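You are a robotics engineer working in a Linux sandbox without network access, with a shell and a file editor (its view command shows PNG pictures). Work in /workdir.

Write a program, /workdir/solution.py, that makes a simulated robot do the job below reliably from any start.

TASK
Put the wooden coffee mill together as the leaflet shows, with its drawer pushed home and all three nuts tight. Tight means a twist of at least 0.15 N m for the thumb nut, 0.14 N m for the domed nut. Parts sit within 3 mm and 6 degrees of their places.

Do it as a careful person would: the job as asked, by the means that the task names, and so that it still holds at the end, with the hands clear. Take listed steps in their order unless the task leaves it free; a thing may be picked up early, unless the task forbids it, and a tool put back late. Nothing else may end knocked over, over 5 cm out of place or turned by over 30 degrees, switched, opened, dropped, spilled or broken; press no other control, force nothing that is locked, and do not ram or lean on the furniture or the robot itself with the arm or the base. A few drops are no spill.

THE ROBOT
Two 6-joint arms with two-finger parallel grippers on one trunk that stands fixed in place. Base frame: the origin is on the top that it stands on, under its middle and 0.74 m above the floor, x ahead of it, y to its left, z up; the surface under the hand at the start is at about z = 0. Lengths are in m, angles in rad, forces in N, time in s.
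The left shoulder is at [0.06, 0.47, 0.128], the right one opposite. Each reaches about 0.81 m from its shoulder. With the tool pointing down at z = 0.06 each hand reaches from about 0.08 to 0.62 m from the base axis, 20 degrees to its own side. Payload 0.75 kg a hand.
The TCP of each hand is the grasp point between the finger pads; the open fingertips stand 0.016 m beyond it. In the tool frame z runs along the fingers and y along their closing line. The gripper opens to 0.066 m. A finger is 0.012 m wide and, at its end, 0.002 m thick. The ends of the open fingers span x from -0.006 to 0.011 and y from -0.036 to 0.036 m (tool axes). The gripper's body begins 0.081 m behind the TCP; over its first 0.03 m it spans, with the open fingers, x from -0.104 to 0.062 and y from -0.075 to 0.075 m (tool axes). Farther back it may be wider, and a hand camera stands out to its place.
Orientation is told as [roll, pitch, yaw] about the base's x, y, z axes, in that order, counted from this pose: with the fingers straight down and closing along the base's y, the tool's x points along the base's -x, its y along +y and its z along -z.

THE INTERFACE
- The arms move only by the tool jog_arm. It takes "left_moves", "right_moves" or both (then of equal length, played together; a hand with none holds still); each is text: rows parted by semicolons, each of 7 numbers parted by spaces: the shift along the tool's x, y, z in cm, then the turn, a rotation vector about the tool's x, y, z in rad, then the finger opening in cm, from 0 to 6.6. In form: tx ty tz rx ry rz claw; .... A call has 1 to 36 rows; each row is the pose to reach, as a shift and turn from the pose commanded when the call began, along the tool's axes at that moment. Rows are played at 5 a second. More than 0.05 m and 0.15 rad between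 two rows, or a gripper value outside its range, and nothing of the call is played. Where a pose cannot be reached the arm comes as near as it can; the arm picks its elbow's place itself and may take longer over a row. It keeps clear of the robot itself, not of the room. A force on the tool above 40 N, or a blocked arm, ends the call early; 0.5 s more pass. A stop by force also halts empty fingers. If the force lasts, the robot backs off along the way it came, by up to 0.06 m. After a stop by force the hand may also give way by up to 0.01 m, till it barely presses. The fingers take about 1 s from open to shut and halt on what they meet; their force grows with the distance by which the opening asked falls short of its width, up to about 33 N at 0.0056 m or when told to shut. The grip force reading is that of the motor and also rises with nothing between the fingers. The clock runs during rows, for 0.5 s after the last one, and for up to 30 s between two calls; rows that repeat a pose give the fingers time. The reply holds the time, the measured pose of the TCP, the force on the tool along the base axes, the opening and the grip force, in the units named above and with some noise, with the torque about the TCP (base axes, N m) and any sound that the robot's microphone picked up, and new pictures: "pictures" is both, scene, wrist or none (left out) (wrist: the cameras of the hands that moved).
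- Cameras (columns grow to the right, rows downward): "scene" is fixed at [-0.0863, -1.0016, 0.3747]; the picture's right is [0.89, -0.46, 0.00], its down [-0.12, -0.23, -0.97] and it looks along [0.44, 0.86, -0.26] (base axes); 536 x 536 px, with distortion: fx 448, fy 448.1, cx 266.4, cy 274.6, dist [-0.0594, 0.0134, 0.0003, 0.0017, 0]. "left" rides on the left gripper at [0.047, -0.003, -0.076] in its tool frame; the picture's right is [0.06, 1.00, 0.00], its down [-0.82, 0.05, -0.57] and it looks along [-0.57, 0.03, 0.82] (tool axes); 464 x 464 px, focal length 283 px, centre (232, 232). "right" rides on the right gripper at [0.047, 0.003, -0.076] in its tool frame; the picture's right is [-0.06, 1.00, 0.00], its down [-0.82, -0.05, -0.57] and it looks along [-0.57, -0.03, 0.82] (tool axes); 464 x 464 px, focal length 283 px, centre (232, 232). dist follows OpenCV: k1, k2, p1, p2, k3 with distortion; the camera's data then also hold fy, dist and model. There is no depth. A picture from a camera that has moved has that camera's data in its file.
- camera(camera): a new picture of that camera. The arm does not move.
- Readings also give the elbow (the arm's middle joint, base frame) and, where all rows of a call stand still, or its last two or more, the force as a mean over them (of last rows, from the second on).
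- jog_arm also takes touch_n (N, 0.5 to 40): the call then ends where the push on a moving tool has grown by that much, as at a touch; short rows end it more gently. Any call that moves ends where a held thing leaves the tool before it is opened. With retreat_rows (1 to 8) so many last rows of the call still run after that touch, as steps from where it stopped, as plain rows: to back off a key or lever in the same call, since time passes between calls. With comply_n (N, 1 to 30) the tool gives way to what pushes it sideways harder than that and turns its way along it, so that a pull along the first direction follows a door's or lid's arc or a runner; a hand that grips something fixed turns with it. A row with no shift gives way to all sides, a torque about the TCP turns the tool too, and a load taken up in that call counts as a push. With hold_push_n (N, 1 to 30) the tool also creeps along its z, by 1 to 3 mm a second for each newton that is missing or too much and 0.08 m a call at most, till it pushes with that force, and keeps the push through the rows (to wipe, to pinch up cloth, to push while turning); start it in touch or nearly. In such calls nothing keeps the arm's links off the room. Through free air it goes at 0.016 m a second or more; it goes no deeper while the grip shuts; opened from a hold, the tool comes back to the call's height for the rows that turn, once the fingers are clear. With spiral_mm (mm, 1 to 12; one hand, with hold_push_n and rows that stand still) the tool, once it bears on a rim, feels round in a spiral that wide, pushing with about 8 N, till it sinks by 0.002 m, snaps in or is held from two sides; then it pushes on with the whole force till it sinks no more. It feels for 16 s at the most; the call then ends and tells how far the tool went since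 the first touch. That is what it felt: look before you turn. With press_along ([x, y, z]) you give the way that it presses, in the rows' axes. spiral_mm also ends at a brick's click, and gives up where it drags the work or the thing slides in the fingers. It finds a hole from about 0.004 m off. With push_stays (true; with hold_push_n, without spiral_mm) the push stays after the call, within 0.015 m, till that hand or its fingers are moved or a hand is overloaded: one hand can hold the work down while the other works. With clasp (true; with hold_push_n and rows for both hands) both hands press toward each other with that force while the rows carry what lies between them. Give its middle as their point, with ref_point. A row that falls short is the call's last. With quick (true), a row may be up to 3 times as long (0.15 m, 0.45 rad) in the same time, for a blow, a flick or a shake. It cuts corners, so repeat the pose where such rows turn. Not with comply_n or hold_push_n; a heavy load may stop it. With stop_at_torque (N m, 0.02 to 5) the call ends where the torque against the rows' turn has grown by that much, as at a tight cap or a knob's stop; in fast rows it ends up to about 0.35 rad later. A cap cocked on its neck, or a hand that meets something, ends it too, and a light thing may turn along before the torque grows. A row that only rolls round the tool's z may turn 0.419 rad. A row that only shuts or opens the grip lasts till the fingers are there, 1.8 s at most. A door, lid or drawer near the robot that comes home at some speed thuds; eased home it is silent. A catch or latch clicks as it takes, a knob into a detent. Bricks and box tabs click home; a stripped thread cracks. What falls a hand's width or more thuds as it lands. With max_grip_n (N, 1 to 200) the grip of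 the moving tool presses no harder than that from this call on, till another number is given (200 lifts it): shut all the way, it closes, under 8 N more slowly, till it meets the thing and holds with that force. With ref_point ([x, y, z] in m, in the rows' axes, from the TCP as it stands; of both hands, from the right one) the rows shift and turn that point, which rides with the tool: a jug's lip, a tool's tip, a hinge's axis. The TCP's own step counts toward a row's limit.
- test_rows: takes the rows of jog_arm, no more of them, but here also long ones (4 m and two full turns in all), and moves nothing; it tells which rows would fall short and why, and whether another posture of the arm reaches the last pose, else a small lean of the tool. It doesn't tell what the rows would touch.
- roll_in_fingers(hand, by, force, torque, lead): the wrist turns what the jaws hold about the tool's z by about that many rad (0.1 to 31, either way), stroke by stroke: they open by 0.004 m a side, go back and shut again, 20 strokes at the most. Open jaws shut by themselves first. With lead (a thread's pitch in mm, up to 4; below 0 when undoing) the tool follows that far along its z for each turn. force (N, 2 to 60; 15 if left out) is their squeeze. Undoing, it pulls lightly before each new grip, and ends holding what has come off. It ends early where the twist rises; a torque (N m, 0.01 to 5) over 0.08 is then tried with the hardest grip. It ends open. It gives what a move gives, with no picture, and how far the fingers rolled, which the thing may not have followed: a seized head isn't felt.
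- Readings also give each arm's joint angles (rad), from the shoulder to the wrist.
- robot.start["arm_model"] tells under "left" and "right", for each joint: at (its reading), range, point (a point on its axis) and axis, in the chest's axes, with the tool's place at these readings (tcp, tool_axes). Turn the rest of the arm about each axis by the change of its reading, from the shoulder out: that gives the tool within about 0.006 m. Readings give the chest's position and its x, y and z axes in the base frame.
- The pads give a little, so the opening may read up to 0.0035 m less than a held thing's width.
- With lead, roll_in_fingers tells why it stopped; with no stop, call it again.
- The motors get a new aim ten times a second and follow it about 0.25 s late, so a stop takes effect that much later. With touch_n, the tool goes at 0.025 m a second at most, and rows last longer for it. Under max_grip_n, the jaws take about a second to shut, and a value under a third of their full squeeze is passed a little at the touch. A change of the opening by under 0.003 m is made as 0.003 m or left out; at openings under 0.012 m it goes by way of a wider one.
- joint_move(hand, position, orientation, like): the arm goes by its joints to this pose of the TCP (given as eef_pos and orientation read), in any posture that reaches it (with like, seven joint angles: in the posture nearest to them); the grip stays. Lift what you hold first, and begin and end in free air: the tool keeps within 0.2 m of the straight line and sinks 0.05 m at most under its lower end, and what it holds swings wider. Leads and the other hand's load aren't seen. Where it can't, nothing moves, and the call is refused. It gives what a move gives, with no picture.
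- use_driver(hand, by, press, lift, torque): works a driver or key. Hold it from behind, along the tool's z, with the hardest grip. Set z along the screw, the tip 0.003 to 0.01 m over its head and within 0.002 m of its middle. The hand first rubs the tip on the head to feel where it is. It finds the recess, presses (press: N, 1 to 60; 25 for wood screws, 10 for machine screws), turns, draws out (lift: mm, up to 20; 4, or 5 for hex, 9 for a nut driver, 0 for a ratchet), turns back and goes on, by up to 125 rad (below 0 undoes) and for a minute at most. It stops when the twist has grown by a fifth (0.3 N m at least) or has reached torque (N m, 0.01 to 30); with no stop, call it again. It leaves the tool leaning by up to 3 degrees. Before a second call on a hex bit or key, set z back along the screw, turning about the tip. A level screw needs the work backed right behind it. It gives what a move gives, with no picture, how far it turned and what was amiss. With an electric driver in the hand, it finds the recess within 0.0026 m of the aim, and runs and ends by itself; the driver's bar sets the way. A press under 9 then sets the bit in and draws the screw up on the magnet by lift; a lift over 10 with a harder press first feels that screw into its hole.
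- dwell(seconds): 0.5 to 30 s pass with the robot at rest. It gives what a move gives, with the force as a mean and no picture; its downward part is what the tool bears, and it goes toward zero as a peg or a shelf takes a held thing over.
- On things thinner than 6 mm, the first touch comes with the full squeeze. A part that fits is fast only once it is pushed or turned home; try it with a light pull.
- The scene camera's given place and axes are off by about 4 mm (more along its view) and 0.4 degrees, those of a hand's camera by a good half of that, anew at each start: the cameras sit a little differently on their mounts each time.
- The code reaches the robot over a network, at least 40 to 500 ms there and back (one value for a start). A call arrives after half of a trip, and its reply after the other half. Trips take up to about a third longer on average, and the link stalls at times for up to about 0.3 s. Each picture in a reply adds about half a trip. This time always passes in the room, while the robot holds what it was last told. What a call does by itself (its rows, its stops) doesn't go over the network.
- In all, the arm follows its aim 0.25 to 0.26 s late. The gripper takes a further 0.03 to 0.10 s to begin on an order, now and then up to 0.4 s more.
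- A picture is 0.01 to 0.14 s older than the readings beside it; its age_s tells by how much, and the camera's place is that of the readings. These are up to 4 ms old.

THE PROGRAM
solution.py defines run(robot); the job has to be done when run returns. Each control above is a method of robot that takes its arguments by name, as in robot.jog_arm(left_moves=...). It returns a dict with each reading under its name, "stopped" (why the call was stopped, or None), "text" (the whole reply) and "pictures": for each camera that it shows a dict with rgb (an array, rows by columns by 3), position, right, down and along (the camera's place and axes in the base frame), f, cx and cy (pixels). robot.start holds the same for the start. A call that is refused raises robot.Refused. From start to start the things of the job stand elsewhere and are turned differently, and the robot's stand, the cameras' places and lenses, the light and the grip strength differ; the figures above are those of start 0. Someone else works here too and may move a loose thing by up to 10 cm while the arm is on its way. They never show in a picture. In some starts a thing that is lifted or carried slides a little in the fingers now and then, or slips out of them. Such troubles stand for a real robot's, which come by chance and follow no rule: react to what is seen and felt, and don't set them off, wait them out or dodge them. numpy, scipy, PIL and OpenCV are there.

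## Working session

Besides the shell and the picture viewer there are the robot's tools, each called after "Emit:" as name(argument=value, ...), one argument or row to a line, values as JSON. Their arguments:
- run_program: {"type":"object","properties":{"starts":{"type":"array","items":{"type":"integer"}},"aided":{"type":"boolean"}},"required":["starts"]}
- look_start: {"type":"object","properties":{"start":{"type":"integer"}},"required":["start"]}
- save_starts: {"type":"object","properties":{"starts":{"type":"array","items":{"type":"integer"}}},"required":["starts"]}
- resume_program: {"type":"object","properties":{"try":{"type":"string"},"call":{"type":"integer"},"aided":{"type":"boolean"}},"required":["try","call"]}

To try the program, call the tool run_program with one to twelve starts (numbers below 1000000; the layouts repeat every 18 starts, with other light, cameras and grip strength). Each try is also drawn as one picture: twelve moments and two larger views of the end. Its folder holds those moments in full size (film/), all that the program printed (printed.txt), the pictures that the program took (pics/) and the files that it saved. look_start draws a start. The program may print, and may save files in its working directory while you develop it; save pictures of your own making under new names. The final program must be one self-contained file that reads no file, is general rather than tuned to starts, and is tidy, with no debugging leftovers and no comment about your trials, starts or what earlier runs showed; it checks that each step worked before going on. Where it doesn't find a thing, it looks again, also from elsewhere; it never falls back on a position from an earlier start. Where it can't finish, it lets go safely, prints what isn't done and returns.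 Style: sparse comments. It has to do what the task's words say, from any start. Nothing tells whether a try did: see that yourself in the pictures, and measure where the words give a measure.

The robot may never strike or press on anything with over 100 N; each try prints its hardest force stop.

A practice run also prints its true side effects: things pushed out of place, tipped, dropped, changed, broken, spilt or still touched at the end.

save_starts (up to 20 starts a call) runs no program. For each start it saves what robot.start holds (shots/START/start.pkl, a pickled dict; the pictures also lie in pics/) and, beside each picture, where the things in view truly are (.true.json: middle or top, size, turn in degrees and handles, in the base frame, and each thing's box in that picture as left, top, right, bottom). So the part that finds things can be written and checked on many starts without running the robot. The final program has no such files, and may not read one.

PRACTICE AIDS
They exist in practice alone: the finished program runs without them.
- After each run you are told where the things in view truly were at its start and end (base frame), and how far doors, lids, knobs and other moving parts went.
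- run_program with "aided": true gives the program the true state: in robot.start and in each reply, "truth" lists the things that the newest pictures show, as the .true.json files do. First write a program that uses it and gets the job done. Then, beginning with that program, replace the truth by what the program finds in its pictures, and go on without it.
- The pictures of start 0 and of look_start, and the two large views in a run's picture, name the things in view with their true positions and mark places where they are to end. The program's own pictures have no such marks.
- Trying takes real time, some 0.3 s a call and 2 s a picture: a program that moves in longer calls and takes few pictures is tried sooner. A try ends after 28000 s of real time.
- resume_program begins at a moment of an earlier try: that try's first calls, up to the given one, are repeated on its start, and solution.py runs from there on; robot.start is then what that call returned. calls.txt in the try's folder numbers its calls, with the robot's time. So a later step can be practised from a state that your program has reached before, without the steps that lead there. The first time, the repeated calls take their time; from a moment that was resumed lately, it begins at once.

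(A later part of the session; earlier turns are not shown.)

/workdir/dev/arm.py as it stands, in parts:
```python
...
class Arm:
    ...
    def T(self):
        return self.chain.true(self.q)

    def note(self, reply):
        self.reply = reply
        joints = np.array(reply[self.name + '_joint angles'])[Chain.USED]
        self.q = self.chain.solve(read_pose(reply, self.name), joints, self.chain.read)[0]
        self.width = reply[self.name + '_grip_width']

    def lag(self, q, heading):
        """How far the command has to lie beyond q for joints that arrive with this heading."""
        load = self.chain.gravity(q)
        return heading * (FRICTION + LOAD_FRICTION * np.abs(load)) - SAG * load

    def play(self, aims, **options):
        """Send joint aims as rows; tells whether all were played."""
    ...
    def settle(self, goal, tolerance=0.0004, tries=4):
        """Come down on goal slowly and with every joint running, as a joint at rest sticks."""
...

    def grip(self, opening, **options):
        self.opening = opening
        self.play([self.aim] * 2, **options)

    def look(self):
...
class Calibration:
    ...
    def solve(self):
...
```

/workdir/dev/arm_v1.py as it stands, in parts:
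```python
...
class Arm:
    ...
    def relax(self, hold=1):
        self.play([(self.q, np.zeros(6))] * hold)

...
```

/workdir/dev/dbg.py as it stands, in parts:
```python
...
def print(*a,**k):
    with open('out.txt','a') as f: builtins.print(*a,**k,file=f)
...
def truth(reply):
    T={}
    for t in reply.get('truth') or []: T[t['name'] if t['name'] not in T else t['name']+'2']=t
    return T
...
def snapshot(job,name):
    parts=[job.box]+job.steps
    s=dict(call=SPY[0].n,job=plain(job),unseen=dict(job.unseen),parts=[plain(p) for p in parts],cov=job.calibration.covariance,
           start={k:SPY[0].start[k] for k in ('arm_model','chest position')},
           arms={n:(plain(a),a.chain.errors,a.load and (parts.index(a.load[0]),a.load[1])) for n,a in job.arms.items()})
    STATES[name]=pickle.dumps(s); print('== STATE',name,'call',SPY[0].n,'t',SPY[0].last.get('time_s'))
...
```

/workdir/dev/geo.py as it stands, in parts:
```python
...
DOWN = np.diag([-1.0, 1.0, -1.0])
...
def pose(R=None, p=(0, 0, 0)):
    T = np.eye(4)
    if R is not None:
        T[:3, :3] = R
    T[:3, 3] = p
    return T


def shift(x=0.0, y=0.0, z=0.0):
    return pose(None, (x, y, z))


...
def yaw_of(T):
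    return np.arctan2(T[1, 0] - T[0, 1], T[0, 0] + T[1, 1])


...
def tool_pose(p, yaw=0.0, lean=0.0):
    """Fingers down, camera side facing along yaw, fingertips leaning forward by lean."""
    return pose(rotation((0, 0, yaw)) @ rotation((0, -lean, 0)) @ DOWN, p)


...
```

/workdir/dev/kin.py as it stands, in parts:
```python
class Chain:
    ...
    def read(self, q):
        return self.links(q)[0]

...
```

View /workdir/v/a.png

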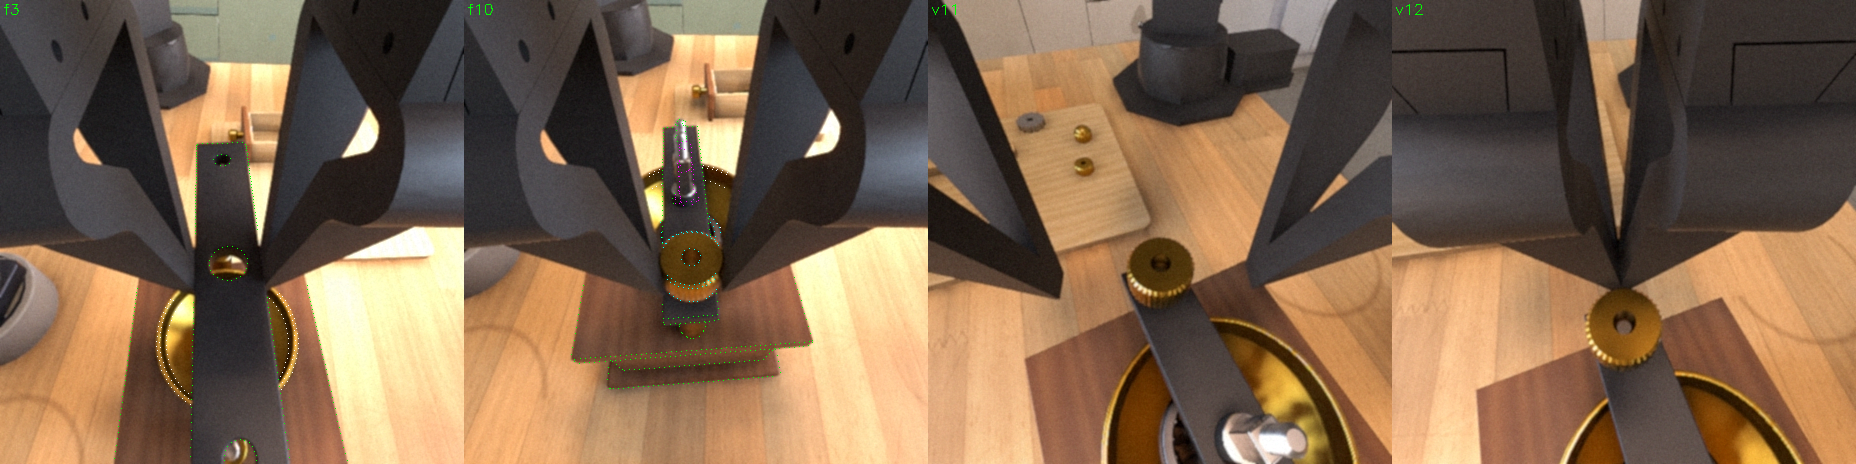

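```bash
cd /workdir; python3 - <<'E'
s=open('dev/arm.py').read()
s=s.replace('''    def grip(self''','''    def relax(self, share=0.5):
        """Take back the push of a command that lies beyond what the tool touches."""
        self.goal = self.q
        self.play([self.q + self.lag(self.q, share * self.heading)] * 2)

    def roll(self, angle, step=0.4, lead=0.0, **options):
        """Turn the last joint alone, and follow a thread's lead; tells whether it went all the way."""
        shares = np.linspace(0, 1, int(abs(angle) / step) + 2)[1:]
        rows = ['0 0 %.4f 0 0 %.4f %.4f' % (s * lead * 100, s * angle, self.opening * 100) for s in [*shares, 1]]
        self.note(self.robot.jog_arm(**{self.name + '_moves': '; '.join(rows)}, **options))
        if self.reply['stopped']:
            self.aim[5] = self.q[5]
            return False
        self.aim = self.chain.solve(self.chain.read(self.aim) @ shift(z=lead), self.aim, self.chain.read)[0]
        self.aim[5] += angle
        return True

    def grip(self''')
open('dev/arm.py','w').write(s)
E
cat > dev/m3.py <<'E'
def main(job,robot):
    arm=job.arms['right']; part=job.steps[5]
    def st(tag):
        note(tag,(arm.T[:3,3]*1000).round(1),(arm.T[:2,2]*1000).round(),'q6 %.3f aim %.3f'%(arm.q[5],arm.aim[5]),'w',arm.width,arm.reply['right_gripper_force'],arm.reply['right_ft_force'],arm.reply['right_torque'])
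    def tr():
        arm.look(); T=truth(robot.last); print('     box',T['mill box']['centre'],T['mill box']['yaw'],T['mill box']['tilt'],'nut',T['thumb nut']['foot_top_z'],T['thumb nut']['yaw'],T['thumb nut']['tilt'])
    st('start'); arm.relax(1.0); st('relaxed')
    for k in range(8):
        arm.roll(2.85-arm.q[5],lead=0.0008*(2.85-arm.q[5])/6.28,stop_at_torque=0.12); st('rolled'); tr()
        stopped=arm.q[5]<2.7
        arm.grip(0.031); st('open')
        arm.roll(-2.85-arm.q[5]); st('back')
        snapshot(job,'s%d'%k)
        arm.grip(0,max_grip_n=12); st('shut')
E
./b m3 013 "on thumb nut"
```

```text
/workdir/runs/013_start4/log.pkl call 218
ok 1195 lines
```

Emit:
resume_program(
  try="013_start4",
  call=218,
  aided=true,
)

```text
start 4: the program ran to its end; ended at 549 s after 41 calls; force stops 0; side effects: none; picture: runs/014_start4/film.png
truly, at the start (base frame, m): mill box middle [0.227, -0.04, 0.077], turned -83.0 degrees; grounds drawer middle [0.275, 0.27, 0.031], turned -85.0 degrees; burr ring middle [0.389, 0.296, 0.027], turned -85.0 degrees; burr shaft middle [0.383, 0.195, 0.075], turned -85.0 degrees; brass hopper middle [0.259, 0.133, 0.027], turned -85.0 degrees; shaft bridge middle [0.415, -0.33, 0.026], turned -90.0 degrees; notched collar middle [0.295, -0.42, 0.015], turned -90.0 degrees; mill crank middle [0.337, -0.324, 0.04], turned -90.0 degrees; domed nut middle [0.235, -0.37, 0.02], turned -90.0 degrees; thumb nut middle [0.245, -0.25, 0.016], turned -90.0 degrees; thumb nut middle [0.245, -0.31, 0.016], turned -90.0 degrees; mill fittings board middle [0.325, -0.33, 0.011], turned -90.0 degrees; mill parts board middle [0.322, 0.209, 0.012], turned -85.0 degrees; box mill leaflet middle [0.581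, -0.419, 0.133], turned -92.0 degrees
truly, at the end (base frame, m): mill box middle [0.2, -0.065, 0.077], turned -98.0 degrees; grounds drawer middle [0.274, 0.27, 0.031], turned -85.0 degrees; burr ring middle [0.202, -0.065, 0.092], turned -142.0 degrees; burr shaft middle [0.201, -0.065, 0.117], turned -96.0 degrees; brass hopper middle [0.202, -0.064, 0.116], turned -84.0 degrees; shaft bridge middle [0.2, -0.065, 0.138], turned -98.0 degrees; notched collar middle [0.295, -0.42, 0.015], turned -90.0 degrees; mill crank middle [0.337, -0.323, 0.04], turned -90.0 degrees; domed nut middle [0.235, -0.369, 0.02], turned -90.0 degrees; thumb nut middle [0.194, -0.114, 0.15], turned -149.0 degrees; thumb nut middle [0.245, -0.309, 0.016], turned -90.0 degrees; mill parts board middle [0.321, 0.209, 0.012], turned -85.0 degrees; mill fittings board middle [0.325, -0.33, 0.011], turned -90.0 degrees
truly, parts that move: pink cake box right front ear turns from 90 (shut) to 0 (open) degrees: -0 at the start, -0 to -0 on the way, -0 at the end
```

```bash
cd /workdir; cat runs/014*/out.txt | cut -c1-300
```

```text
[218] start [242.7 -86.2 164.4] [-2. 12.] q6 -0.578 aim -0.578 w 0.0204 33.0 [1.3, 3.0, 21.1] [-0.3, 0.17, 0.02]
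[219] relaxed [242.6 -86.1 164. ] [ 1. 16.] q6 -0.579 aim -0.581 w 0.0204 33.3 [0.2, -1.5, 6.5] [-0.03, -0.18, -0.03]
[220] rolled [243.  -87.  163.3] [-4.  9.] q6 2.845 aim 2.848 w 0.0204 33.0 [-2.2, -7.3, 4.1] [0.2, -0.15, 0.05]
     box [0.228, -0.038, 0.077] -83.0 0 nut [0.146, 0.158] 126.0 0
[222] open [243.1 -87.  163.2] [-4.  9.] q6 2.845 aim 2.848 w 0.0314 0.1 [-0.4, -1.6, -0.2] [0.07, -0.04, 0.01]
[223] back [242.7 -85.9 161.7] [-6. 11.] q6 -2.849 aim -2.847 w 0.0314 0.0 [0.2, -0.3, 1.6] [0.04, -0.11, -0.03]
== STATE s0 call 223 t 457.3
[224] shut [243.  -86.2 161.5] [-5.  9.] q6 -2.847 aim -2.847 w 0.0211 9.8 [1.6, 3.2, 8.8] [-0.24, 0.06, 0.03]
[225] rolled [243.1 -86.1 160.9] [-4.  5.] q6 2.843 aim 2.850 w 0.0211 10.1 [0.1, 0.4, 4.9] [-0.12, -0.12, 0.05]
     box [0.228, -0.038, 0.077] -83.0 0 nut [0.146, 0.158] 161.0 0
[227] open [243.1 -86.1 160.9] [-5.  7.] q6 2.845 aim 2.850 w 0.0312 0.0 [-1.1, -1.4, 0.5] [0.04, -0.05, -0.01]
[228] back [242.9 -85.8 160.4] [-5.  7.] q6 -2.841 aim -2.844 w 0.0312 0.1 [0.4, -0.8, 2.2] [0.08, -0.03, -0.05]
== STATE s1 call 228 t 470.0
[229] shut [242.9 -86.1 160.4] [-6.  7.] q6 -2.846 aim -2.844 w 0.0214 9.8 [-1.7, -3.9, 1.6] [0.02, -0.14, 0.01]
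[230] rolled [243.1 -86.  159.5] [-9.  7.] q6 2.845 aim 2.852 w 0.0214 9.6 [1.3, 1.8, 5.9] [-0.17, -0.02, 0.01]
     box [0.228, -0.038, 0.077] -83.0 0 nut [0.145, 0.157] -163.0 0
[232] open [243.2 -86.  159.5] [-8.  7.] q6 2.847 aim 2.852 w 0.0312 0.1 [-1.0, -1.0, -0.1] [0.04, -0.09, -0.02]
[233] back [242.7 -86.3 158.3] [-9.  7.] q6 -2.848 aim -2.845 w 0.0312 0.1 [-1.6, -2.6, 0.3] [-0.02, -0.03, -0.03]
== STATE s2 call 233 t 482.7
[234] shut [242.5 -86.4 158.3] [-8.  6.] q6 -2.847 aim -2.845 w 0.0211 10.0 [0.7, 1.9, 7.1] [-0.25, 0.14, -0.02]
[235] rolled [242.7 -86.4 158.2] [-6.  5.] q6 2.845 aim 2.852 w 0.0214 9.9 [-2.3, -3.1, 0.2] [0.16, -0.17, 0.11]
     box [0.228, -0.039, 0.077] -84.0 0 nut [0.144, 0.156] -128.0 0
[237] open [242.6 -86.3 158.2] [-10.   7.] q6 2.846 aim 2.852 w 0.0312 0.1 [-1.1, -2.9, -1.6] [0.11, -0.12, 0.06]
[238] back [246.6 -87.7 157.9] [-0.  3.] q6 -2.842 aim -2.844 w 0.031 0.0 [2.3, -1.9, 0.6] [0.0, -0.01, -0.02]
== STATE s3 call 238 t 494.5
[239] shut [243.2 -86.  157.8] [-7.  7.] q6 -2.845 aim -2.844 w 0.0 25.9 [2.5, 2.4, 2.6] [-0.23, 0.08, 0.01]
[240] rolled [242.8 -85.7 156.9] [-8.  6.] q6 2.844 aim 2.851 w 0.0 25.9 [1.1, 2.5, 2.8] [-0.05, 0.03, 0.02]
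     box [0.214, -0.048, 0.077] -93.0 0 nut [0.144, 0.156] -134.0 0
[242] open [247.4 -87.6 157.4] [6. 4.] q6 2.851 aim 2.851 w 0.0305 0.0 [3.3, -0.4, 3.1] [0.02, -0.01, 0.03]
[243] back [242.5 -85.8 157. ] [-8.  5.] q6 -2.841 aim -2.849 w 0.031 0.0 [1.6, 2.9, 3.1] [-0.24, 0.17, -0.05]
== STATE s4 call 243 t 507.3
[244] shut [242.3 -85.3 156.5] [-9.  8.] q6 -2.850 aim -2.849 w 0.0 16.0 [0.6, 0.9, 1.3] [0.06, -0.14, -0.02]
[245] rolled [242.4 -86.2 155.8] [-8.  3.] q6 2.845 aim 2.851 w 0.0 16.1 [-1.3, -1.4, 1.2] [0.08, -0.11, 0.03]
     box [0.208, -0.059, 0.077] -98.0 0 nut [0.144, 0.156] -149.0 0
[247] open [242.7 -85.8 155.3] [-8.  5.] q6 2.845 aim 2.851 w 0.031 0.2 [1.8, 4.1, 4.3] [-0.27, 0.09, 0.01]
[248] back [243.  -87.  155.5] [-10.  -1.] q6 -2.847 aim -2.844 w 0.031 0.0 [0.7, 0.8, 1.5] [-0.18, 0.0, 0.0]
== STATE s5 call 248 t 520.1
[249] shut [243.  -86.9 155.1] [-10.   1.] q6 -2.847 aim -2.844 w 0.0 16.1 [1.3, 2.6, 2.5] [-0.28, 0.09, 0.01]
[250] rolled [242.4 -86.6 154.9] [-11.   1.] q6 2.844 aim 2.853 w 0.0 16.0 [-1.9, -3.1, -0.9] [-0.16, -0.06, 0.02]
     box [0.206, -0.06, 0.077] -98.0 0 nut [0.144, 0.156] -149.0 0
[252] open [242.5 -86.5 154.9] [-11.   2.] q6 2.848 aim 2.853 w 0.031 0.1 [-0.2, -0.2, 0.8] [-0.27, 0.06, 0.02]
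[253] back [242.2 -85.8 154.7] [-11.   3.] q6 -2.844 aim -2.845 w 0.031 0.0 [-0.9, 0.2, 0.9] [-0.14, 0.01, -0.01]
== STATE s6 call 253 t 532.9
[254] shut [242.3 -85.9 154.4] [-10.   4.] q6 -2.843 aim -2.845 w 0.0 16.0 [1.3, 1.8, 0.7] [-0.12, -0.04, -0.03]
[255] rolled [242.7 -86.  154.3] [-10.   3.] q6 2.837 aim 2.849 w 0.0 15.6 [0.9, 4.2, 2.9] [-0.28, 0.04, -0.02]
     box [0.201, -0.064, 0.077] -98.0 0 nut [0.144, 0.156] -149.0 0
[257] open [242.7 -86.  154.2] [-10.   3.] q6 2.839 aim 2.849 w 0.031 0.0 [-1.2, -1.1, -1.2] [0.12, -0.11, 0.01]
[258] back [242.8 -85.5 153.9] [-9.  4.] q6 -2.840 aim -2.840 w 0.031 0.0 [0.6, 3.1, 3.0] [-0.17, 0.02, 0.0]
== STATE s7 call 258 t 546.1
[259] shut [242.7 -85.6 153.2] [-8.  5.] q6 -2.839 aim -2.840 w 0.0 18.5 [0.1, 0.8, 0.9] [-0.05, 0.11, 0.01]
```

```bash
cd /workdir; cat > dev/m3.py <<'E'
def main(job,robot):
    arm=job.arms['right']; part=job.steps[5]
    def st(tag):
        note(tag,(arm.T[:3,3]*1000).round(1),(arm.T[:2,2]*1000).round(),'q6 %.3f aim %.3f'%(arm.q[5],arm.aim[5]),'w',arm.width,arm.reply['right_gripper_force'],arm.reply['right_ft_force'],arm.reply['right_torque'])
    def tr():
        arm.look(); T=truth(robot.last); print('     box',T['mill box']['centre'],T['mill box']['yaw'],T['mill box']['tilt'],'nut',T['thumb nut']['foot_top_z'],T['thumb nut']['yaw'],T['thumb nut']['tilt'])
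    st('start'); arm.relax(0.0); st('relaxed')
    for k in range(9):
        through=arm.roll(2.85-arm.q[5],stop_at_torque=0.1); st('rolled'); tr()
        arm.grip(0.031)
        arm.roll(-2.85-arm.q[5]); st('back')
        snapshot(job,'s%d'%k)
        if not through: break
        arm.grip(0,max_grip_n=10); st('shut')
    arm.grip(0,max_grip_n=200); st('shut'); tr()
    for k in range(14):
        arm.roll(0.02 if k<6 else 0.04,0.02); st('tight')
        if k%3==2: tr()
E
./b m3 013 "on thumb nut"
```

```text
/workdir/runs/013_start4/log.pkl call 218
ok 1199 lines
```

Emit:
resume_program(
  try="013_start4",
  call=218,
  aided=true,
)

```text
start 4: the program ran to its end; ended at 577 s after 65 calls; force stops 0; side effects: none; picture: runs/015_start4/film.png
truly, at the start (base frame, m): mill box middle [0.227, -0.04, 0.077], turned -83.0 degrees; grounds drawer middle [0.275, 0.27, 0.031], turned -85.0 degrees; burr ring middle [0.389, 0.296, 0.027], turned -85.0 degrees; burr shaft middle [0.383, 0.195, 0.075], turned -85.0 degrees; brass hopper middle [0.259, 0.133, 0.027], turned -85.0 degrees; shaft bridge middle [0.415, -0.33, 0.026], turned -90.0 degrees; notched collar middle [0.295, -0.42, 0.015], turned -90.0 degrees; mill crank middle [0.337, -0.324, 0.04], turned -90.0 degrees; domed nut middle [0.235, -0.37, 0.02], turned -90.0 degrees; thumb nut middle [0.245, -0.25, 0.016], turned -90.0 degrees; thumb nut middle [0.245, -0.31, 0.016], turned -90.0 degrees; mill fittings board middle [0.325, -0.33, 0.011], turned -90.0 degrees; mill parts board middle [0.322, 0.209, 0.012], turned -85.0 degrees; box mill leaflet middle [0.581, -0.419, 0.133], turned -92.0 degrees
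truly, at the end (base frame, m): mill box middle [0.215, -0.033, 0.077], turned -92.0 degrees; grounds drawer middle [0.274, 0.27, 0.031], turned -85.0 degrees; burr ring middle [0.216, -0.032, 0.092], turned -136.0 degrees; burr shaft middle [0.215, -0.033, 0.117], turned -88.0 degrees; brass hopper middle [0.216, -0.032, 0.116], turned -78.0 degrees; shaft bridge middle [0.215, -0.032, 0.138], turned -92.0 degrees; notched collar middle [0.295, -0.42, 0.015], turned -90.0 degrees; mill crank middle [0.337, -0.323, 0.04], turned -90.0 degrees; domed nut middle [0.235, -0.369, 0.02], turned -90.0 degrees; thumb nut middle [0.214, -0.083, 0.147], turned -105.0 degrees; thumb nut middle [0.245, -0.309, 0.016], turned -90.0 degrees; mill parts board middle [0.321, 0.209, 0.012], turned -85.0 degrees; mill fittings board middle [0.325, -0.33, 0.011], turned -90.0 degrees
```

```bash
cd /workdir; cat runs/015*/out.txt | grep -v STATE | cut -c1-300; cat runs/015*/printed.txt
```

```text
[218] start [242.7 -86.2 164.4] [-2. 12.] q6 -0.578 aim -0.578 w 0.0204 33.0 [1.2, 3.7, 21.0] [-0.31, 0.18, -0.01]
[219] relaxed [242.9 -86.3 163.9] [ 1. 14.] q6 -0.579 aim -0.578 w 0.0204 33.4 [-0.7, -4.0, -7.5] [0.37, -0.19, -0.04]
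[220] rolled [242.9 -87.  164.6] [ 0. 12.] q6 2.843 aim 2.850 w 0.0204 33.0 [-0.8, -3.4, -2.9] [0.12, -0.24, 0.06]
     box [0.228, -0.039, 0.077] -83.0 0 nut [0.147, 0.159] 126.0 0
[223] back [242.5 -86.5 165.4] [-1. 10.] q6 -2.844 aim -2.844 w 0.0314 0.0 [-1.5, -3.0, -1.7] [0.17, -0.02, -0.02]
[224] shut [242.8 -86.6 165.5] [-1. 10.] q6 -2.845 aim -2.844 w 0.0211 8.9 [-0.9, -4.4, 0.1] [0.19, -0.13, 0.01]
[225] rolled [243.  -86.8 165.2] [ 0. 10.] q6 2.841 aim 2.852 w 0.0211 8.8 [-1.4, -4.0, 0.6] [0.23, -0.15, 0.1]
     box [0.228, -0.039, 0.077] -83.0 0 nut [0.146, 0.158] 161.0 0
[228] back [242.5 -86.5 165.7] [-1. 11.] q6 -2.833 aim -2.839 w 0.0312 0.2 [1.5, -0.9, 0.0] [-0.02, 0.08, -0.05]
[229] shut [242.8 -86.5 165.7] [ 0. 11.] q6 -2.837 aim -2.839 w 0.0214 8.5 [-1.6, -3.0, -0.9] [0.17, -0.11, 0.0]
[230] rolled [243.1 -86.5 165. ] [ 0. 11.] q6 2.837 aim 2.848 w 0.0214 8.5 [0.5, -2.8, 0.8] [-0.01, -0.09, 0.05]
     box [0.228, -0.039, 0.077] -83.0 0 nut [0.145, 0.157] -161.0 0
[233] back [242.5 -86.1 165.3] [-3. 12.] q6 -2.845 aim -2.845 w 0.0312 0.1 [1.3, 1.9, 0.9] [-0.06, 0.1, -0.04]
[234] shut [242.7 -86.3 165.5] [ 1. 11.] q6 -2.843 aim -2.845 w 0.0214 8.6 [-1.4, -4.3, 0.4] [0.22, -0.16, -0.01]
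[235] rolled [243.  -86.5 165. ] [ 0. 11.] q6 2.841 aim 2.847 w 0.0214 9.2 [-0.8, -3.9, 0.0] [0.26, -0.22, 0.07]
     box [0.228, -0.038, 0.077] -83.0 0 nut [0.144, 0.156] -127.0 0
[238] back [242.3 -85.8 165.3] [-1. 12.] q6 -2.839 aim -2.843 w 0.0312 0.1 [-0.3, -0.2, -0.5] [0.08, 0.0, -0.02]
[239] shut [242.8 -86.1 165.4] [-1. 12.] q6 -2.843 aim -2.843 w 0.0211 8.7 [-1.9, -6.1, 0.4] [0.24, -0.13, 0.06]
[240] rolled [242.9 -86.1 165. ] [ 0. 11.] q6 2.839 aim 2.849 w 0.0211 9.6 [-0.7, -2.9, 0.2] [0.02, -0.08, 0.07]
     box [0.228, -0.038, 0.077] -83.0 0 nut [0.143, 0.155] -90.0 0
[243] back [242.6 -86.  165.4] [-0. 12.] q6 -2.840 aim -2.845 w 0.0312 0.1 [1.1, 2.5, 0.5] [-0.13, 0.11, -0.03]
[244] shut [242.7 -86.1 165.4] [-2. 11.] q6 -2.845 aim -2.845 w 0.0211 8.7 [0.4, -1.4, 0.7] [0.13, -0.08, 0.0]
[245] rolled [242.8 -86.1 164.9] [-1. 12.] q6 2.840 aim 2.850 w 0.0211 9.1 [-0.7, 0.1, 0.2] [-0.04, -0.05, 0.07]
     box [0.228, -0.038, 0.077] -83.0 0 nut [0.142, 0.154] -55.0 0
[248] back [242.7 -86.1 165.4] [-2. 11.] q6 -2.843 aim -2.845 w 0.0312 0.0 [1.5, 0.6, -0.2] [-0.03, 0.1, 0.0]
[249] shut [242.7 -86.  165.5] [-1. 12.] q6 -2.847 aim -2.845 w 0.0211 9.4 [-2.1, -5.0, 0.1] [0.22, -0.15, -0.01]
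[250] rolled [242.7 -86.1 165.1] [ 2. 10.] q6 2.844 aim 2.853 w 0.0211 8.9 [-1.3, -3.6, 0.6] [0.18, -0.13, 0.01]
     box [0.228, -0.038, 0.077] -83.0 0 nut [0.141, 0.153] -19.0 0
[253] back [242.5 -86.  165.5] [-2. 10.] q6 -2.837 aim -2.845 w 0.0312 0.1 [-0.3, -1.1, -1.5] [0.0, 0.03, 0.01]
[254] shut [242.8 -86.2 165.6] [-1. 10.] q6 -2.845 aim -2.845 w 0.0214 8.7 [-1.7, -5.1, 0.2] [0.23, -0.16, -0.02]
[255] rolled [242.7 -86.2 164.9] [-2. 11.] q6 2.841 aim 2.850 w 0.0209 9.0 [-2.4, -2.8, -0.2] [0.24, -0.22, 0.05]
     box [0.228, -0.038, 0.077] -83.0 0 nut [0.141, 0.153] -93.0 0
[258] back [242.8 -86.1 165.2] [-1. 12.] q6 -2.845 aim -2.849 w 0.0307 0.0 [0.8, 1.3, 1.3] [-0.2, 0.16, -0.03]
[259] shut [242.7 -86.  165.2] [-1. 12.] q6 -2.849 aim -2.849 w 0.0209 8.5 [-1.9, -3.9, -0.8] [0.13, -0.11, 0.04]
  [260] jog_arm NOTE stopped in row 6 (right hand): the held thing left the tool; the commanded pose is now the measured one ['stopped in row 6 (right hand): the held thing left the tool; the commanded pose is now the measured one']
[260] rolled [242.9 -87.4 165.4] [-2. 10.] q6 -0.661 aim -0.661 w 0.0005 0.2 [-2.2, -1.5, -1.7] [0.13, -0.12, -0.01]
     box [0.225, -0.026, 0.077] -85.0 0 nut [0.141, 0.153] -98.0 0
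[263] back [248.3 -88.1 165.7] [ 7. 12.] q6 -2.843 aim -2.850 w 0.0305 0.1 [5.6, 4.3, 2.8] [-0.22, -0.02, -0.09]
[264] shut [245.5 -87.2 165.5] [-4. 16.] q6 -2.857 aim -2.850 w 0.0 23.7 [1.8, 1.4, 0.6] [0.13, -0.16, -0.02]
     box [0.215, -0.033, 0.077] -92.0 0 nut [0.141, 0.153] -105.0 0
[266] tight [244.3 -86.6 165.2] [-0. 15.] q6 -2.838 aim -2.830 w 0.0 23.6 [2.1, 6.0, 0.8] [-0.04, -0.07, 0.05]
[267] tight [244.3 -86.7 165.1] [-0. 14.] q6 -2.818 aim -2.810 w 0.0 23.3 [0.9, 2.9, 1.0] [0.02, -0.04, 0.0]
[268] tight [244.2 -86.7 165. ] [-1. 13.] q6 -2.799 aim -2.790 w 0.0 23.5 [-0.5, 0.7, -0.7] [0.18, -0.14, 0.04]
     box [0.215, -0.033, 0.077] -92.0 0 nut [0.141, 0.153] -105.0 0
[270] tight [244.2 -86.8 165.1] [-1. 14.] q6 -2.781 aim -2.770 w 0.0 23.6 [-0.2, 0.2, -1.4] [0.22, -0.17, 0.05]
[271] tight [244.2 -86.8 165.1] [-1. 13.] q6 -2.758 aim -2.750 w 0.0 23.7 [-0.8, -1.6, -1.9] [0.18, -0.2, 0.05]
[272] tight [244.1 -86.9 165.3] [-3. 14.] q6 -2.739 aim -2.730 w 0.0 23.6 [1.6, 1.0, -0.6] [0.2, -0.14, 0.03]
     box [0.215, -0.033, 0.077] -92.0 0 nut [0.141, 0.153] -105.0 0
[274] tight [244.1 -87.  165.2] [-2. 13.] q6 -2.700 aim -2.690 w 0.0 23.4 [1.3, 2.5, 0.7] [0.01, -0.05, 0.04]
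[275] tight [244.1 -87.  165.2] [-2. 13.] q6 -2.657 aim -2.650 w 0.0 23.0 [-1.3, -1.6, -1.3] [0.1, -0.12, 0.04]
[276] tight [244.1 -87.  165.2] [-2. 12.] q6 -2.618 aim -2.610 w 0.0 23.6 [-0.1, 0.1, -0.3] [0.04, -0.07, 0.04]
     box [0.215, -0.033, 0.077] -92.0 0 nut [0.141, 0.153] -105.0 0
[278] tight [243.9 -87.  165.1] [-3. 12.] q6 -2.578 aim -2.570 w 0.0 23.4 [1.1, 0.1, 0.5] [0.05, -0.11, 0.01]
[279] tight [243.9 -87.1 165.1] [-2. 13.] q6 -2.540 aim -2.530 w 0.0 23.8 [1.0, 1.3, 0.2] [0.02, -0.08, 0.01]
[280] tight [243.6 -87.  165.1] [-3. 11.] q6 -2.497 aim -2.490 w 0.0 23.0 [1.6, 2.5, 0.9] [-0.04, -0.05, 0.04]
     box [0.215, -0.033, 0.077] -92.0 0 nut [0.141, 0.153] -105.0 0
[282] tight [243.6 -87.1 165. ] [-2. 12.] q6 -2.462 aim -2.450 w 0.0 23.5 [-0.7, -2.2, -1.1] [0.09, -0.11, -0.01]
[283] tight [243.7 -87.  165.1] [-2. 13.] q6 -2.417 aim -2.410 w 0.0 24.0 [-2.4, -4.1, -1.7] [0.13, -0.11, 0.05]
```

```bash
cd /workdir; grep STATE runs/015*/out.txt; cat > dev/m3.py <<'E'
def main(job,robot):
    arm=job.arms['right']; part=job.steps[5]
    def st(tag):
        note(tag,(arm.T[:3,3]*1000).round(1),'q6 %.3f lag %.3f'%(arm.q[5],arm.aim[5]-arm.q[5]),'w',arm.width,arm.reply['right_ft_force'],arm.reply['right_torque'][2])
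    def tr():
        arm.look(); T=truth(robot.last); print('     box',T['mill box']['centre'],T['mill box']['yaw'],T['mill box']['tilt'],'nut',T['thumb nut']['foot_top_z'],T['thumb nut']['yaw'],T['thumb nut']['tilt'])
    arm.grip(0.04)
    goal=tool_pose((0.2428,-0.0862,0.160),yaw_of(arm.T@pose(DOWN)))
    note(arm.settle(goal,0.0006)*1000); arm.relax(0); st('low')
    arm.grip(0,max_grip_n=200); st('shut'); tr(); snapshot(job,'deep')
    k=0
    while arm.q[5]<2.4 and arm.aim[5]-arm.q[5]<0.014:
        arm.roll(0.2,0.1); st('r'); k+=1
    tr()
    for k in range(14):
        arm.roll(0.04,0.02); st('tight')
        if k%3==2: tr()
    arm.grip(0.031); tr()
E
./b m3 015 s6
```

```text
== STATE s0 call 223 t 456.4
== STATE s1 call 228 t 469.0
== STATE s2 call 233 t 481.0
== STATE s3 call 238 t 493.4
== STATE s4 call 243 t 505.2
== STATE s5 call 248 t 516.8
== STATE s6 call 253 t 528.6
== STATE s7 call 258 t 543.1
== STATE s8 call 263 t 552.2
/workdir/runs/015_start4/log.pkl call 253
ok 1199 lines
```

Emit:
resume_program(
  try="015_start4",
  call=253,
  aided=true,
)

```text
start 4: the program ran to its end; ended at 573 s after 33 calls; force stops 0; side effects: none; picture: runs/016_start4/film.png
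truly, at the start (base frame, m): mill box middle [0.227, -0.04, 0.077], turned -83.0 degrees; grounds drawer middle [0.275, 0.27, 0.031], turned -85.0 degrees; burr ring middle [0.389, 0.296, 0.027], turned -85.0 degrees; burr shaft middle [0.383, 0.195, 0.075], turned -85.0 degrees; brass hopper middle [0.259, 0.133, 0.027], turned -85.0 degrees; shaft bridge middle [0.415, -0.33, 0.026], turned -90.0 degrees; notched collar middle [0.295, -0.42, 0.015], turned -90.0 degrees; mill crank middle [0.337, -0.324, 0.04], turned -90.0 degrees; domed nut middle [0.235, -0.37, 0.02], turned -90.0 degrees; thumb nut middle [0.245, -0.25, 0.016], turned -90.0 degrees; thumb nut middle [0.245, -0.31, 0.016], turned -90.0 degrees; mill fittings board middle [0.325, -0.33, 0.011], turned -90.0 degrees; mill parts board middle [0.322, 0.209, 0.012], turned -85.0 degrees; box mill leaflet middle [0.581, -0.419, 0.133], turned -92.0 degrees
truly, at the end (base frame, m): mill box middle [0.228, -0.038, 0.077], turned -84.0 degrees; grounds drawer middle [0.274, 0.27, 0.031], turned -85.0 degrees; burr ring middle [0.229, -0.038, 0.092], turned -128.0 degrees; burr shaft middle [0.228, -0.038, 0.117], turned -80.0 degrees; brass hopper middle [0.229, -0.037, 0.116], turned -70.0 degrees; shaft bridge middle [0.228, -0.038, 0.138], turned -84.0 degrees; notched collar middle [0.295, -0.42, 0.015], turned -90.0 degrees; mill crank middle [0.337, -0.323, 0.04], turned -90.0 degrees; domed nut middle [0.235, -0.369, 0.02], turned -90.0 degrees; thumb nut middle [0.234, -0.088, 0.147], turned -104.0 degrees; thumb nut middle [0.245, -0.309, 0.016], turned -90.0 degrees; mill parts board middle [0.321, 0.209, 0.012], turned -85.0 degrees; mill fittings board middle [0.325, -0.33, 0.011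], turned -90.0 degrees
```

```bash
cd /workdir; cat runs/016*/out.txt | grep -v STATE | cut -c1-300
```

```text
[255] [-0.0566  0.4771 -0.6148 -0.2926 -2.2876 -0.1181]
[256] low [242.8 -86.3 159.3] q6 -2.839 lag 0.002 w 0.0401 [1.0, -0.2, 0.3] 0.01
[257] shut [242.6 -86.2 159.3] q6 -2.837 lag -0.000 w 0.0209 [0.8, 1.1, 0.4] -0.03
     box [0.228, -0.038, 0.077] -83.0 0 nut [0.141, 0.153] -19.0 0
[259] r [242.5 -86.1 159.2] q6 -2.643 lag 0.006 w 0.0209 [-2.1, -4.4, 0.8] 0.04
[260] r [242.5 -86.  159.3] q6 -2.443 lag 0.006 w 0.0209 [-2.2, -5.2, -0.2] 0.05
[261] r [242.5 -85.9 159.4] q6 -2.246 lag 0.009 w 0.0209 [-0.1, -1.9, 0.5] 0.07
[262] r [242.5 -85.9 159.3] q6 -2.046 lag 0.009 w 0.0209 [1.4, 1.4, -0.1] 0.07
[263] r [242.5 -86.  159.2] q6 -1.845 lag 0.008 w 0.0209 [1.3, 2.8, -0.2] 0.05
[264] r [242.5 -85.9 159.2] q6 -1.649 lag 0.012 w 0.0209 [1.2, 1.3, -0.4] 0.11
[265] r [242.5 -85.9 159.2] q6 -1.457 lag 0.020 w 0.0209 [-0.3, -1.6, -0.2] 0.17
     box [0.228, -0.039, 0.077] -83.0 0 nut [0.141, 0.153] -97.0 0
[267] tight [242.5 -85.9 159.3] q6 -1.410 lag 0.013 w 0.0206 [0.5, 0.6, -0.5] 0.18
[268] tight [242.5 -85.9 159.3] q6 -1.368 lag 0.011 w 0.0206 [-0.1, -0.2, -0.3] 0.11
[269] tight [242.5 -85.9 159.3] q6 -1.330 lag 0.013 w 0.0206 [1.7, 2.2, 0.0] 0.14
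     box [0.228, -0.039, 0.077] -84.0 0 nut [0.141, 0.153] -98.0 0
[271] tight [242.6 -86.  159.3] q6 -1.294 lag 0.017 w 0.0206 [1.2, 0.2, 0.0] 0.19
[272] tight [242.7 -86.  159.3] q6 -1.257 lag 0.020 w 0.0204 [1.6, 2.9, -0.9] 0.23
[273] tight [242.8 -86.1 159.4] q6 -1.219 lag 0.022 w 0.0204 [1.1, 2.0, -0.3] 0.24
     box [0.228, -0.039, 0.077] -84.0 0 nut [0.141, 0.153] -100.0 0
[275] tight [242.7 -86.2 159.3] q6 -1.181 lag 0.024 w 0.0204 [1.2, 0.2, 0.5] 0.27
[276] tight [242.5 -86.1 159.3] q6 -1.137 lag 0.020 w 0.0204 [1.7, 2.1, 0.1] 0.32
[277] tight [242.7 -86.1 159.4] q6 -1.094 lag 0.017 w 0.0202 [0.0, 1.2, 0.2] 0.27
     box [0.228, -0.038, 0.077] -84.0 0 nut [0.141, 0.153] -103.0 0
[279] tight [242.6 -86.  159.4] q6 -1.062 lag 0.025 w 0.0204 [0.8, 1.3, -0.5] 0.23
[280] tight [242.6 -86.1 159.3] q6 -1.019 lag 0.022 w 0.0204 [1.0, 2.4, -0.6] 0.21
[281] tight [242.6 -86.1 159.4] q6 -0.977 lag 0.020 w 0.0204 [0.9, 1.0, 0.2] 0.18
     box [0.228, -0.038, 0.077] -84.0 0 nut [0.141, 0.153] -104.0 0
[283] tight [242.6 -86.  159.4] q6 -0.939 lag 0.021 w 0.0204 [2.5, 4.9, 4.1] 0.22
[284] tight [242.6 -86.  159.4] q6 -0.894 lag 0.017 w 0.0202 [-0.1, -0.9, -0.4] 0.14
     box [0.228, -0.038, 0.077] -84.0 0 nut [0.141, 0.153] -104.0 0
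```

```bash
cd /workdir; grep STATE runs/016*/out.txt; cat > dev/m3.py <<'E'
def main(job,robot):
    arm=job.arms['right']; part=job.steps[5]
    def st(tag):
        note(tag,(arm.T[:3,3]*1000).round(1),'q6 %.3f lag %.3f'%(arm.q[5],arm.aim[5]-arm.q[5]),'w',arm.width,arm.reply['right_ft_force'],arm.reply['right_torque'][2])
    def tr():
        arm.look(); T=truth(robot.last); print('     box',T['mill box']['centre'],T['mill box']['yaw'],T['mill box']['tilt'],'nut',T['thumb nut']['foot_top_z'],T['thumb nut']['yaw'],T['thumb nut']['tilt'])
    arm.roll(5.0,0.25,stop_at_torque=0.1); st('stop'); tr()
    for angle,step in ((0.3,0.03),(0.3,0.1),(0.3,0.1),(0.3,0.31),(0.3,0.31),(0.5,0.26),(0.5,0.05),(0.8,0.41)):
        arm.grip(0.029); arm.grip(0); arm.roll(angle,step); st('%.2f %.2f'%(angle,step)); tr()
    arm.grip(0.029); arm.roll(-0.5,0.1); st('free back'); arm.roll(0.5,0.1); st('free')
    arm.grip(0)
    for k in range(6): arm.roll(-0.04,0.02); st('undo')
    tr()
E
./b m3 016 deep
```

```text
== STATE deep call 258 t None
/workdir/runs/016_start4/log.pkl call 258
ok 1194 lines
```

Emit:
resume_program(
  try="016_start4",
  call=258,
  aided=true,
)

```text
start 4: the program ran to its end; ended at 600 s after 45 calls; force stops 0; side effects: none; picture: runs/017_start4/film.png
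truly, at the start (base frame, m): mill box middle [0.227, -0.04, 0.077], turned -83.0 degrees; grounds drawer middle [0.275, 0.27, 0.031], turned -85.0 degrees; burr ring middle [0.389, 0.296, 0.027], turned -85.0 degrees; burr shaft middle [0.383, 0.195, 0.075], turned -85.0 degrees; brass hopper middle [0.259, 0.133, 0.027], turned -85.0 degrees; shaft bridge middle [0.415, -0.33, 0.026], turned -90.0 degrees; notched collar middle [0.295, -0.42, 0.015], turned -90.0 degrees; mill crank middle [0.337, -0.324, 0.04], turned -90.0 degrees; domed nut middle [0.235, -0.37, 0.02], turned -90.0 degrees; thumb nut middle [0.245, -0.25, 0.016], turned -90.0 degrees; thumb nut middle [0.245, -0.31, 0.016], turned -90.0 degrees; mill fittings board middle [0.325, -0.33, 0.011], turned -90.0 degrees; mill parts board middle [0.322, 0.209, 0.012], turned -85.0 degrees; box mill leaflet middle [0.581, -0.419, 0.133], turned -92.0 degrees
truly, at the end (base frame, m): mill box middle [0.238, -0.007, 0.077], turned -84.0 degrees; grounds drawer middle [0.274, 0.27, 0.031], turned -85.0 degrees; burr ring middle [0.238, -0.008, 0.092], turned -128.0 degrees; burr shaft middle [0.238, -0.007, 0.117], turned -80.0 degrees; brass hopper middle [0.238, -0.007, 0.116], turned -68.0 degrees; shaft bridge middle [0.238, -0.007, 0.138], turned -84.0 degrees; notched collar middle [0.295, -0.42, 0.015], turned -90.0 degrees; mill crank middle [0.337, -0.323, 0.04], turned -90.0 degrees; domed nut middle [0.235, -0.369, 0.02], turned -90.0 degrees; thumb nut middle [0.244, -0.057, 0.147], turned -105.0 degrees; thumb nut middle [0.245, -0.309, 0.016], turned -90.0 degrees; mill parts board middle [0.321, 0.209, 0.012], turned -85.0 degrees; mill fittings board middle [0.325, -0.33, 0.011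], turned -90.0 degrees
```

```bash
cd /workdir; cat runs/017*/out.txt | grep -v STATE | cut -c1-300
```

```text
  [259] jog_arm NOTE stopped in row 7 (right hand): the torque grew by the amount asked; the commanded pose is now the measured one ['stopped in row 7 (right hand): the torque grew by the amount asked; the commanded pose is now the measured one']
[259] stop [242.2 -85.7 159.2] q6 -1.411 lag 0.000 w 0.0206 [0.1, 0.8, -0.2] -0.13
     box [0.227, -0.038, 0.077] -84.0 0 nut [0.141, 0.153] -93.0 0
[263] 0.30 0.03 [242.1 -85.8 159.3] q6 -1.146 lag 0.035 w 0.0204 [-1.5, -4.6, -0.7] 0.24
     box [0.227, -0.038, 0.077] -84.0 0 nut [0.141, 0.153] -103.0 0
[267] 0.30 0.10 [242.1 -85.7 159.3] q6 -0.848 lag 0.037 w 0.0204 [0.5, 0.4, 3.7] 0.22
     box [0.227, -0.038, 0.077] -84.0 0 nut [0.141, 0.153] -104.0 0
[271] 0.30 0.10 [241.1 -85.4 159.1] q6 -0.545 lag 0.034 w 0.0204 [1.2, 2.7, 5.3] 0.18
     box [0.228, -0.035, 0.077] -86.0 0 nut [0.141, 0.153] -107.0 0
[275] 0.30 0.31 [240.7 -86.4 159.4] q6 -0.233 lag 0.021 w 0.0192 [-0.7, -0.7, 1.2] 0.08
     box [0.23, -0.032, 0.077] -86.0 0 nut [0.141, 0.153] -108.0 0
  [279] jog_arm NOTE stopped in row 2 (right hand): the held thing left the tool; the commanded pose is now the measured one ['stopped in row 2 (right hand): the held thing left the tool; the commanded pose is now the measured one']
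[279] 0.30 0.31 [241.1 -86.6 159.6] q6 0.073 lag 0.000 w 0.0 [-1.3, -0.8, -0.7] 0.03
     box [0.235, -0.023, 0.077] -85.0 0 nut [0.141, 0.153] -106.0 0
[283] 0.50 0.26 [240.5 -86.5 159.5] q6 0.563 lag 0.010 w 0.0 [-1.3, -1.5, -0.3] 0.05
     box [0.235, -0.023, 0.077] -85.0 0 nut [0.141, 0.153] -106.0 0
[287] 0.50 0.05 [241.  -86.3 159.6] q6 1.063 lag 0.011 w 0.0 [-1.6, -3.1, -1.8] 0.0
     box [0.235, -0.02, 0.077] -85.0 0 nut [0.141, 0.153] -106.0 0
[291] 0.80 0.41 [241.5 -86.3 159.9] q6 1.866 lag 0.007 w 0.0 [-1.0, -3.6, -2.1] 0.05
     box [0.236, -0.009, 0.077] -84.0 0 nut [0.141, 0.153] -106.0 0
[294] free back [241.3 -86.8 160. ] q6 1.375 lag -0.001 w 0.029 [-0.9, -2.9, -1.7] -0.05
[295] free [239.2 -85.6 160. ] q6 1.868 lag 0.005 w 0.0288 [-2.1, -0.9, 0.7] 0.09
[297] undo [240.6 -86.7 159.6] q6 1.837 lag -0.004 w 0.0 [1.4, 4.1, 2.1] -0.04
[298] undo [240.6 -86.8 159.5] q6 1.795 lag -0.001 w 0.0 [1.1, 1.7, 1.2] -0.04
[299] undo [240.7 -86.8 159.5] q6 1.756 lag -0.003 w 0.0 [-1.1, -0.2, -0.1] -0.03
[300] undo [240.7 -86.8 159.5] q6 1.717 lag -0.004 w 0.0 [-1.2, 0.2, 0.3] -0.02
[301] undo [240.7 -86.8 159.5] q6 1.680 lag -0.007 w 0.0 [0.0, 0.7, 0.6] -0.03
[302] undo [240.7 -86.8 159.4] q6 1.634 lag -0.000 w 0.0 [1.1, 1.0, 1.9] 0.0
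     box [0.238, -0.007, 0.077] -84.0 0 nut [0.141, 0.153] -105.0 0
```

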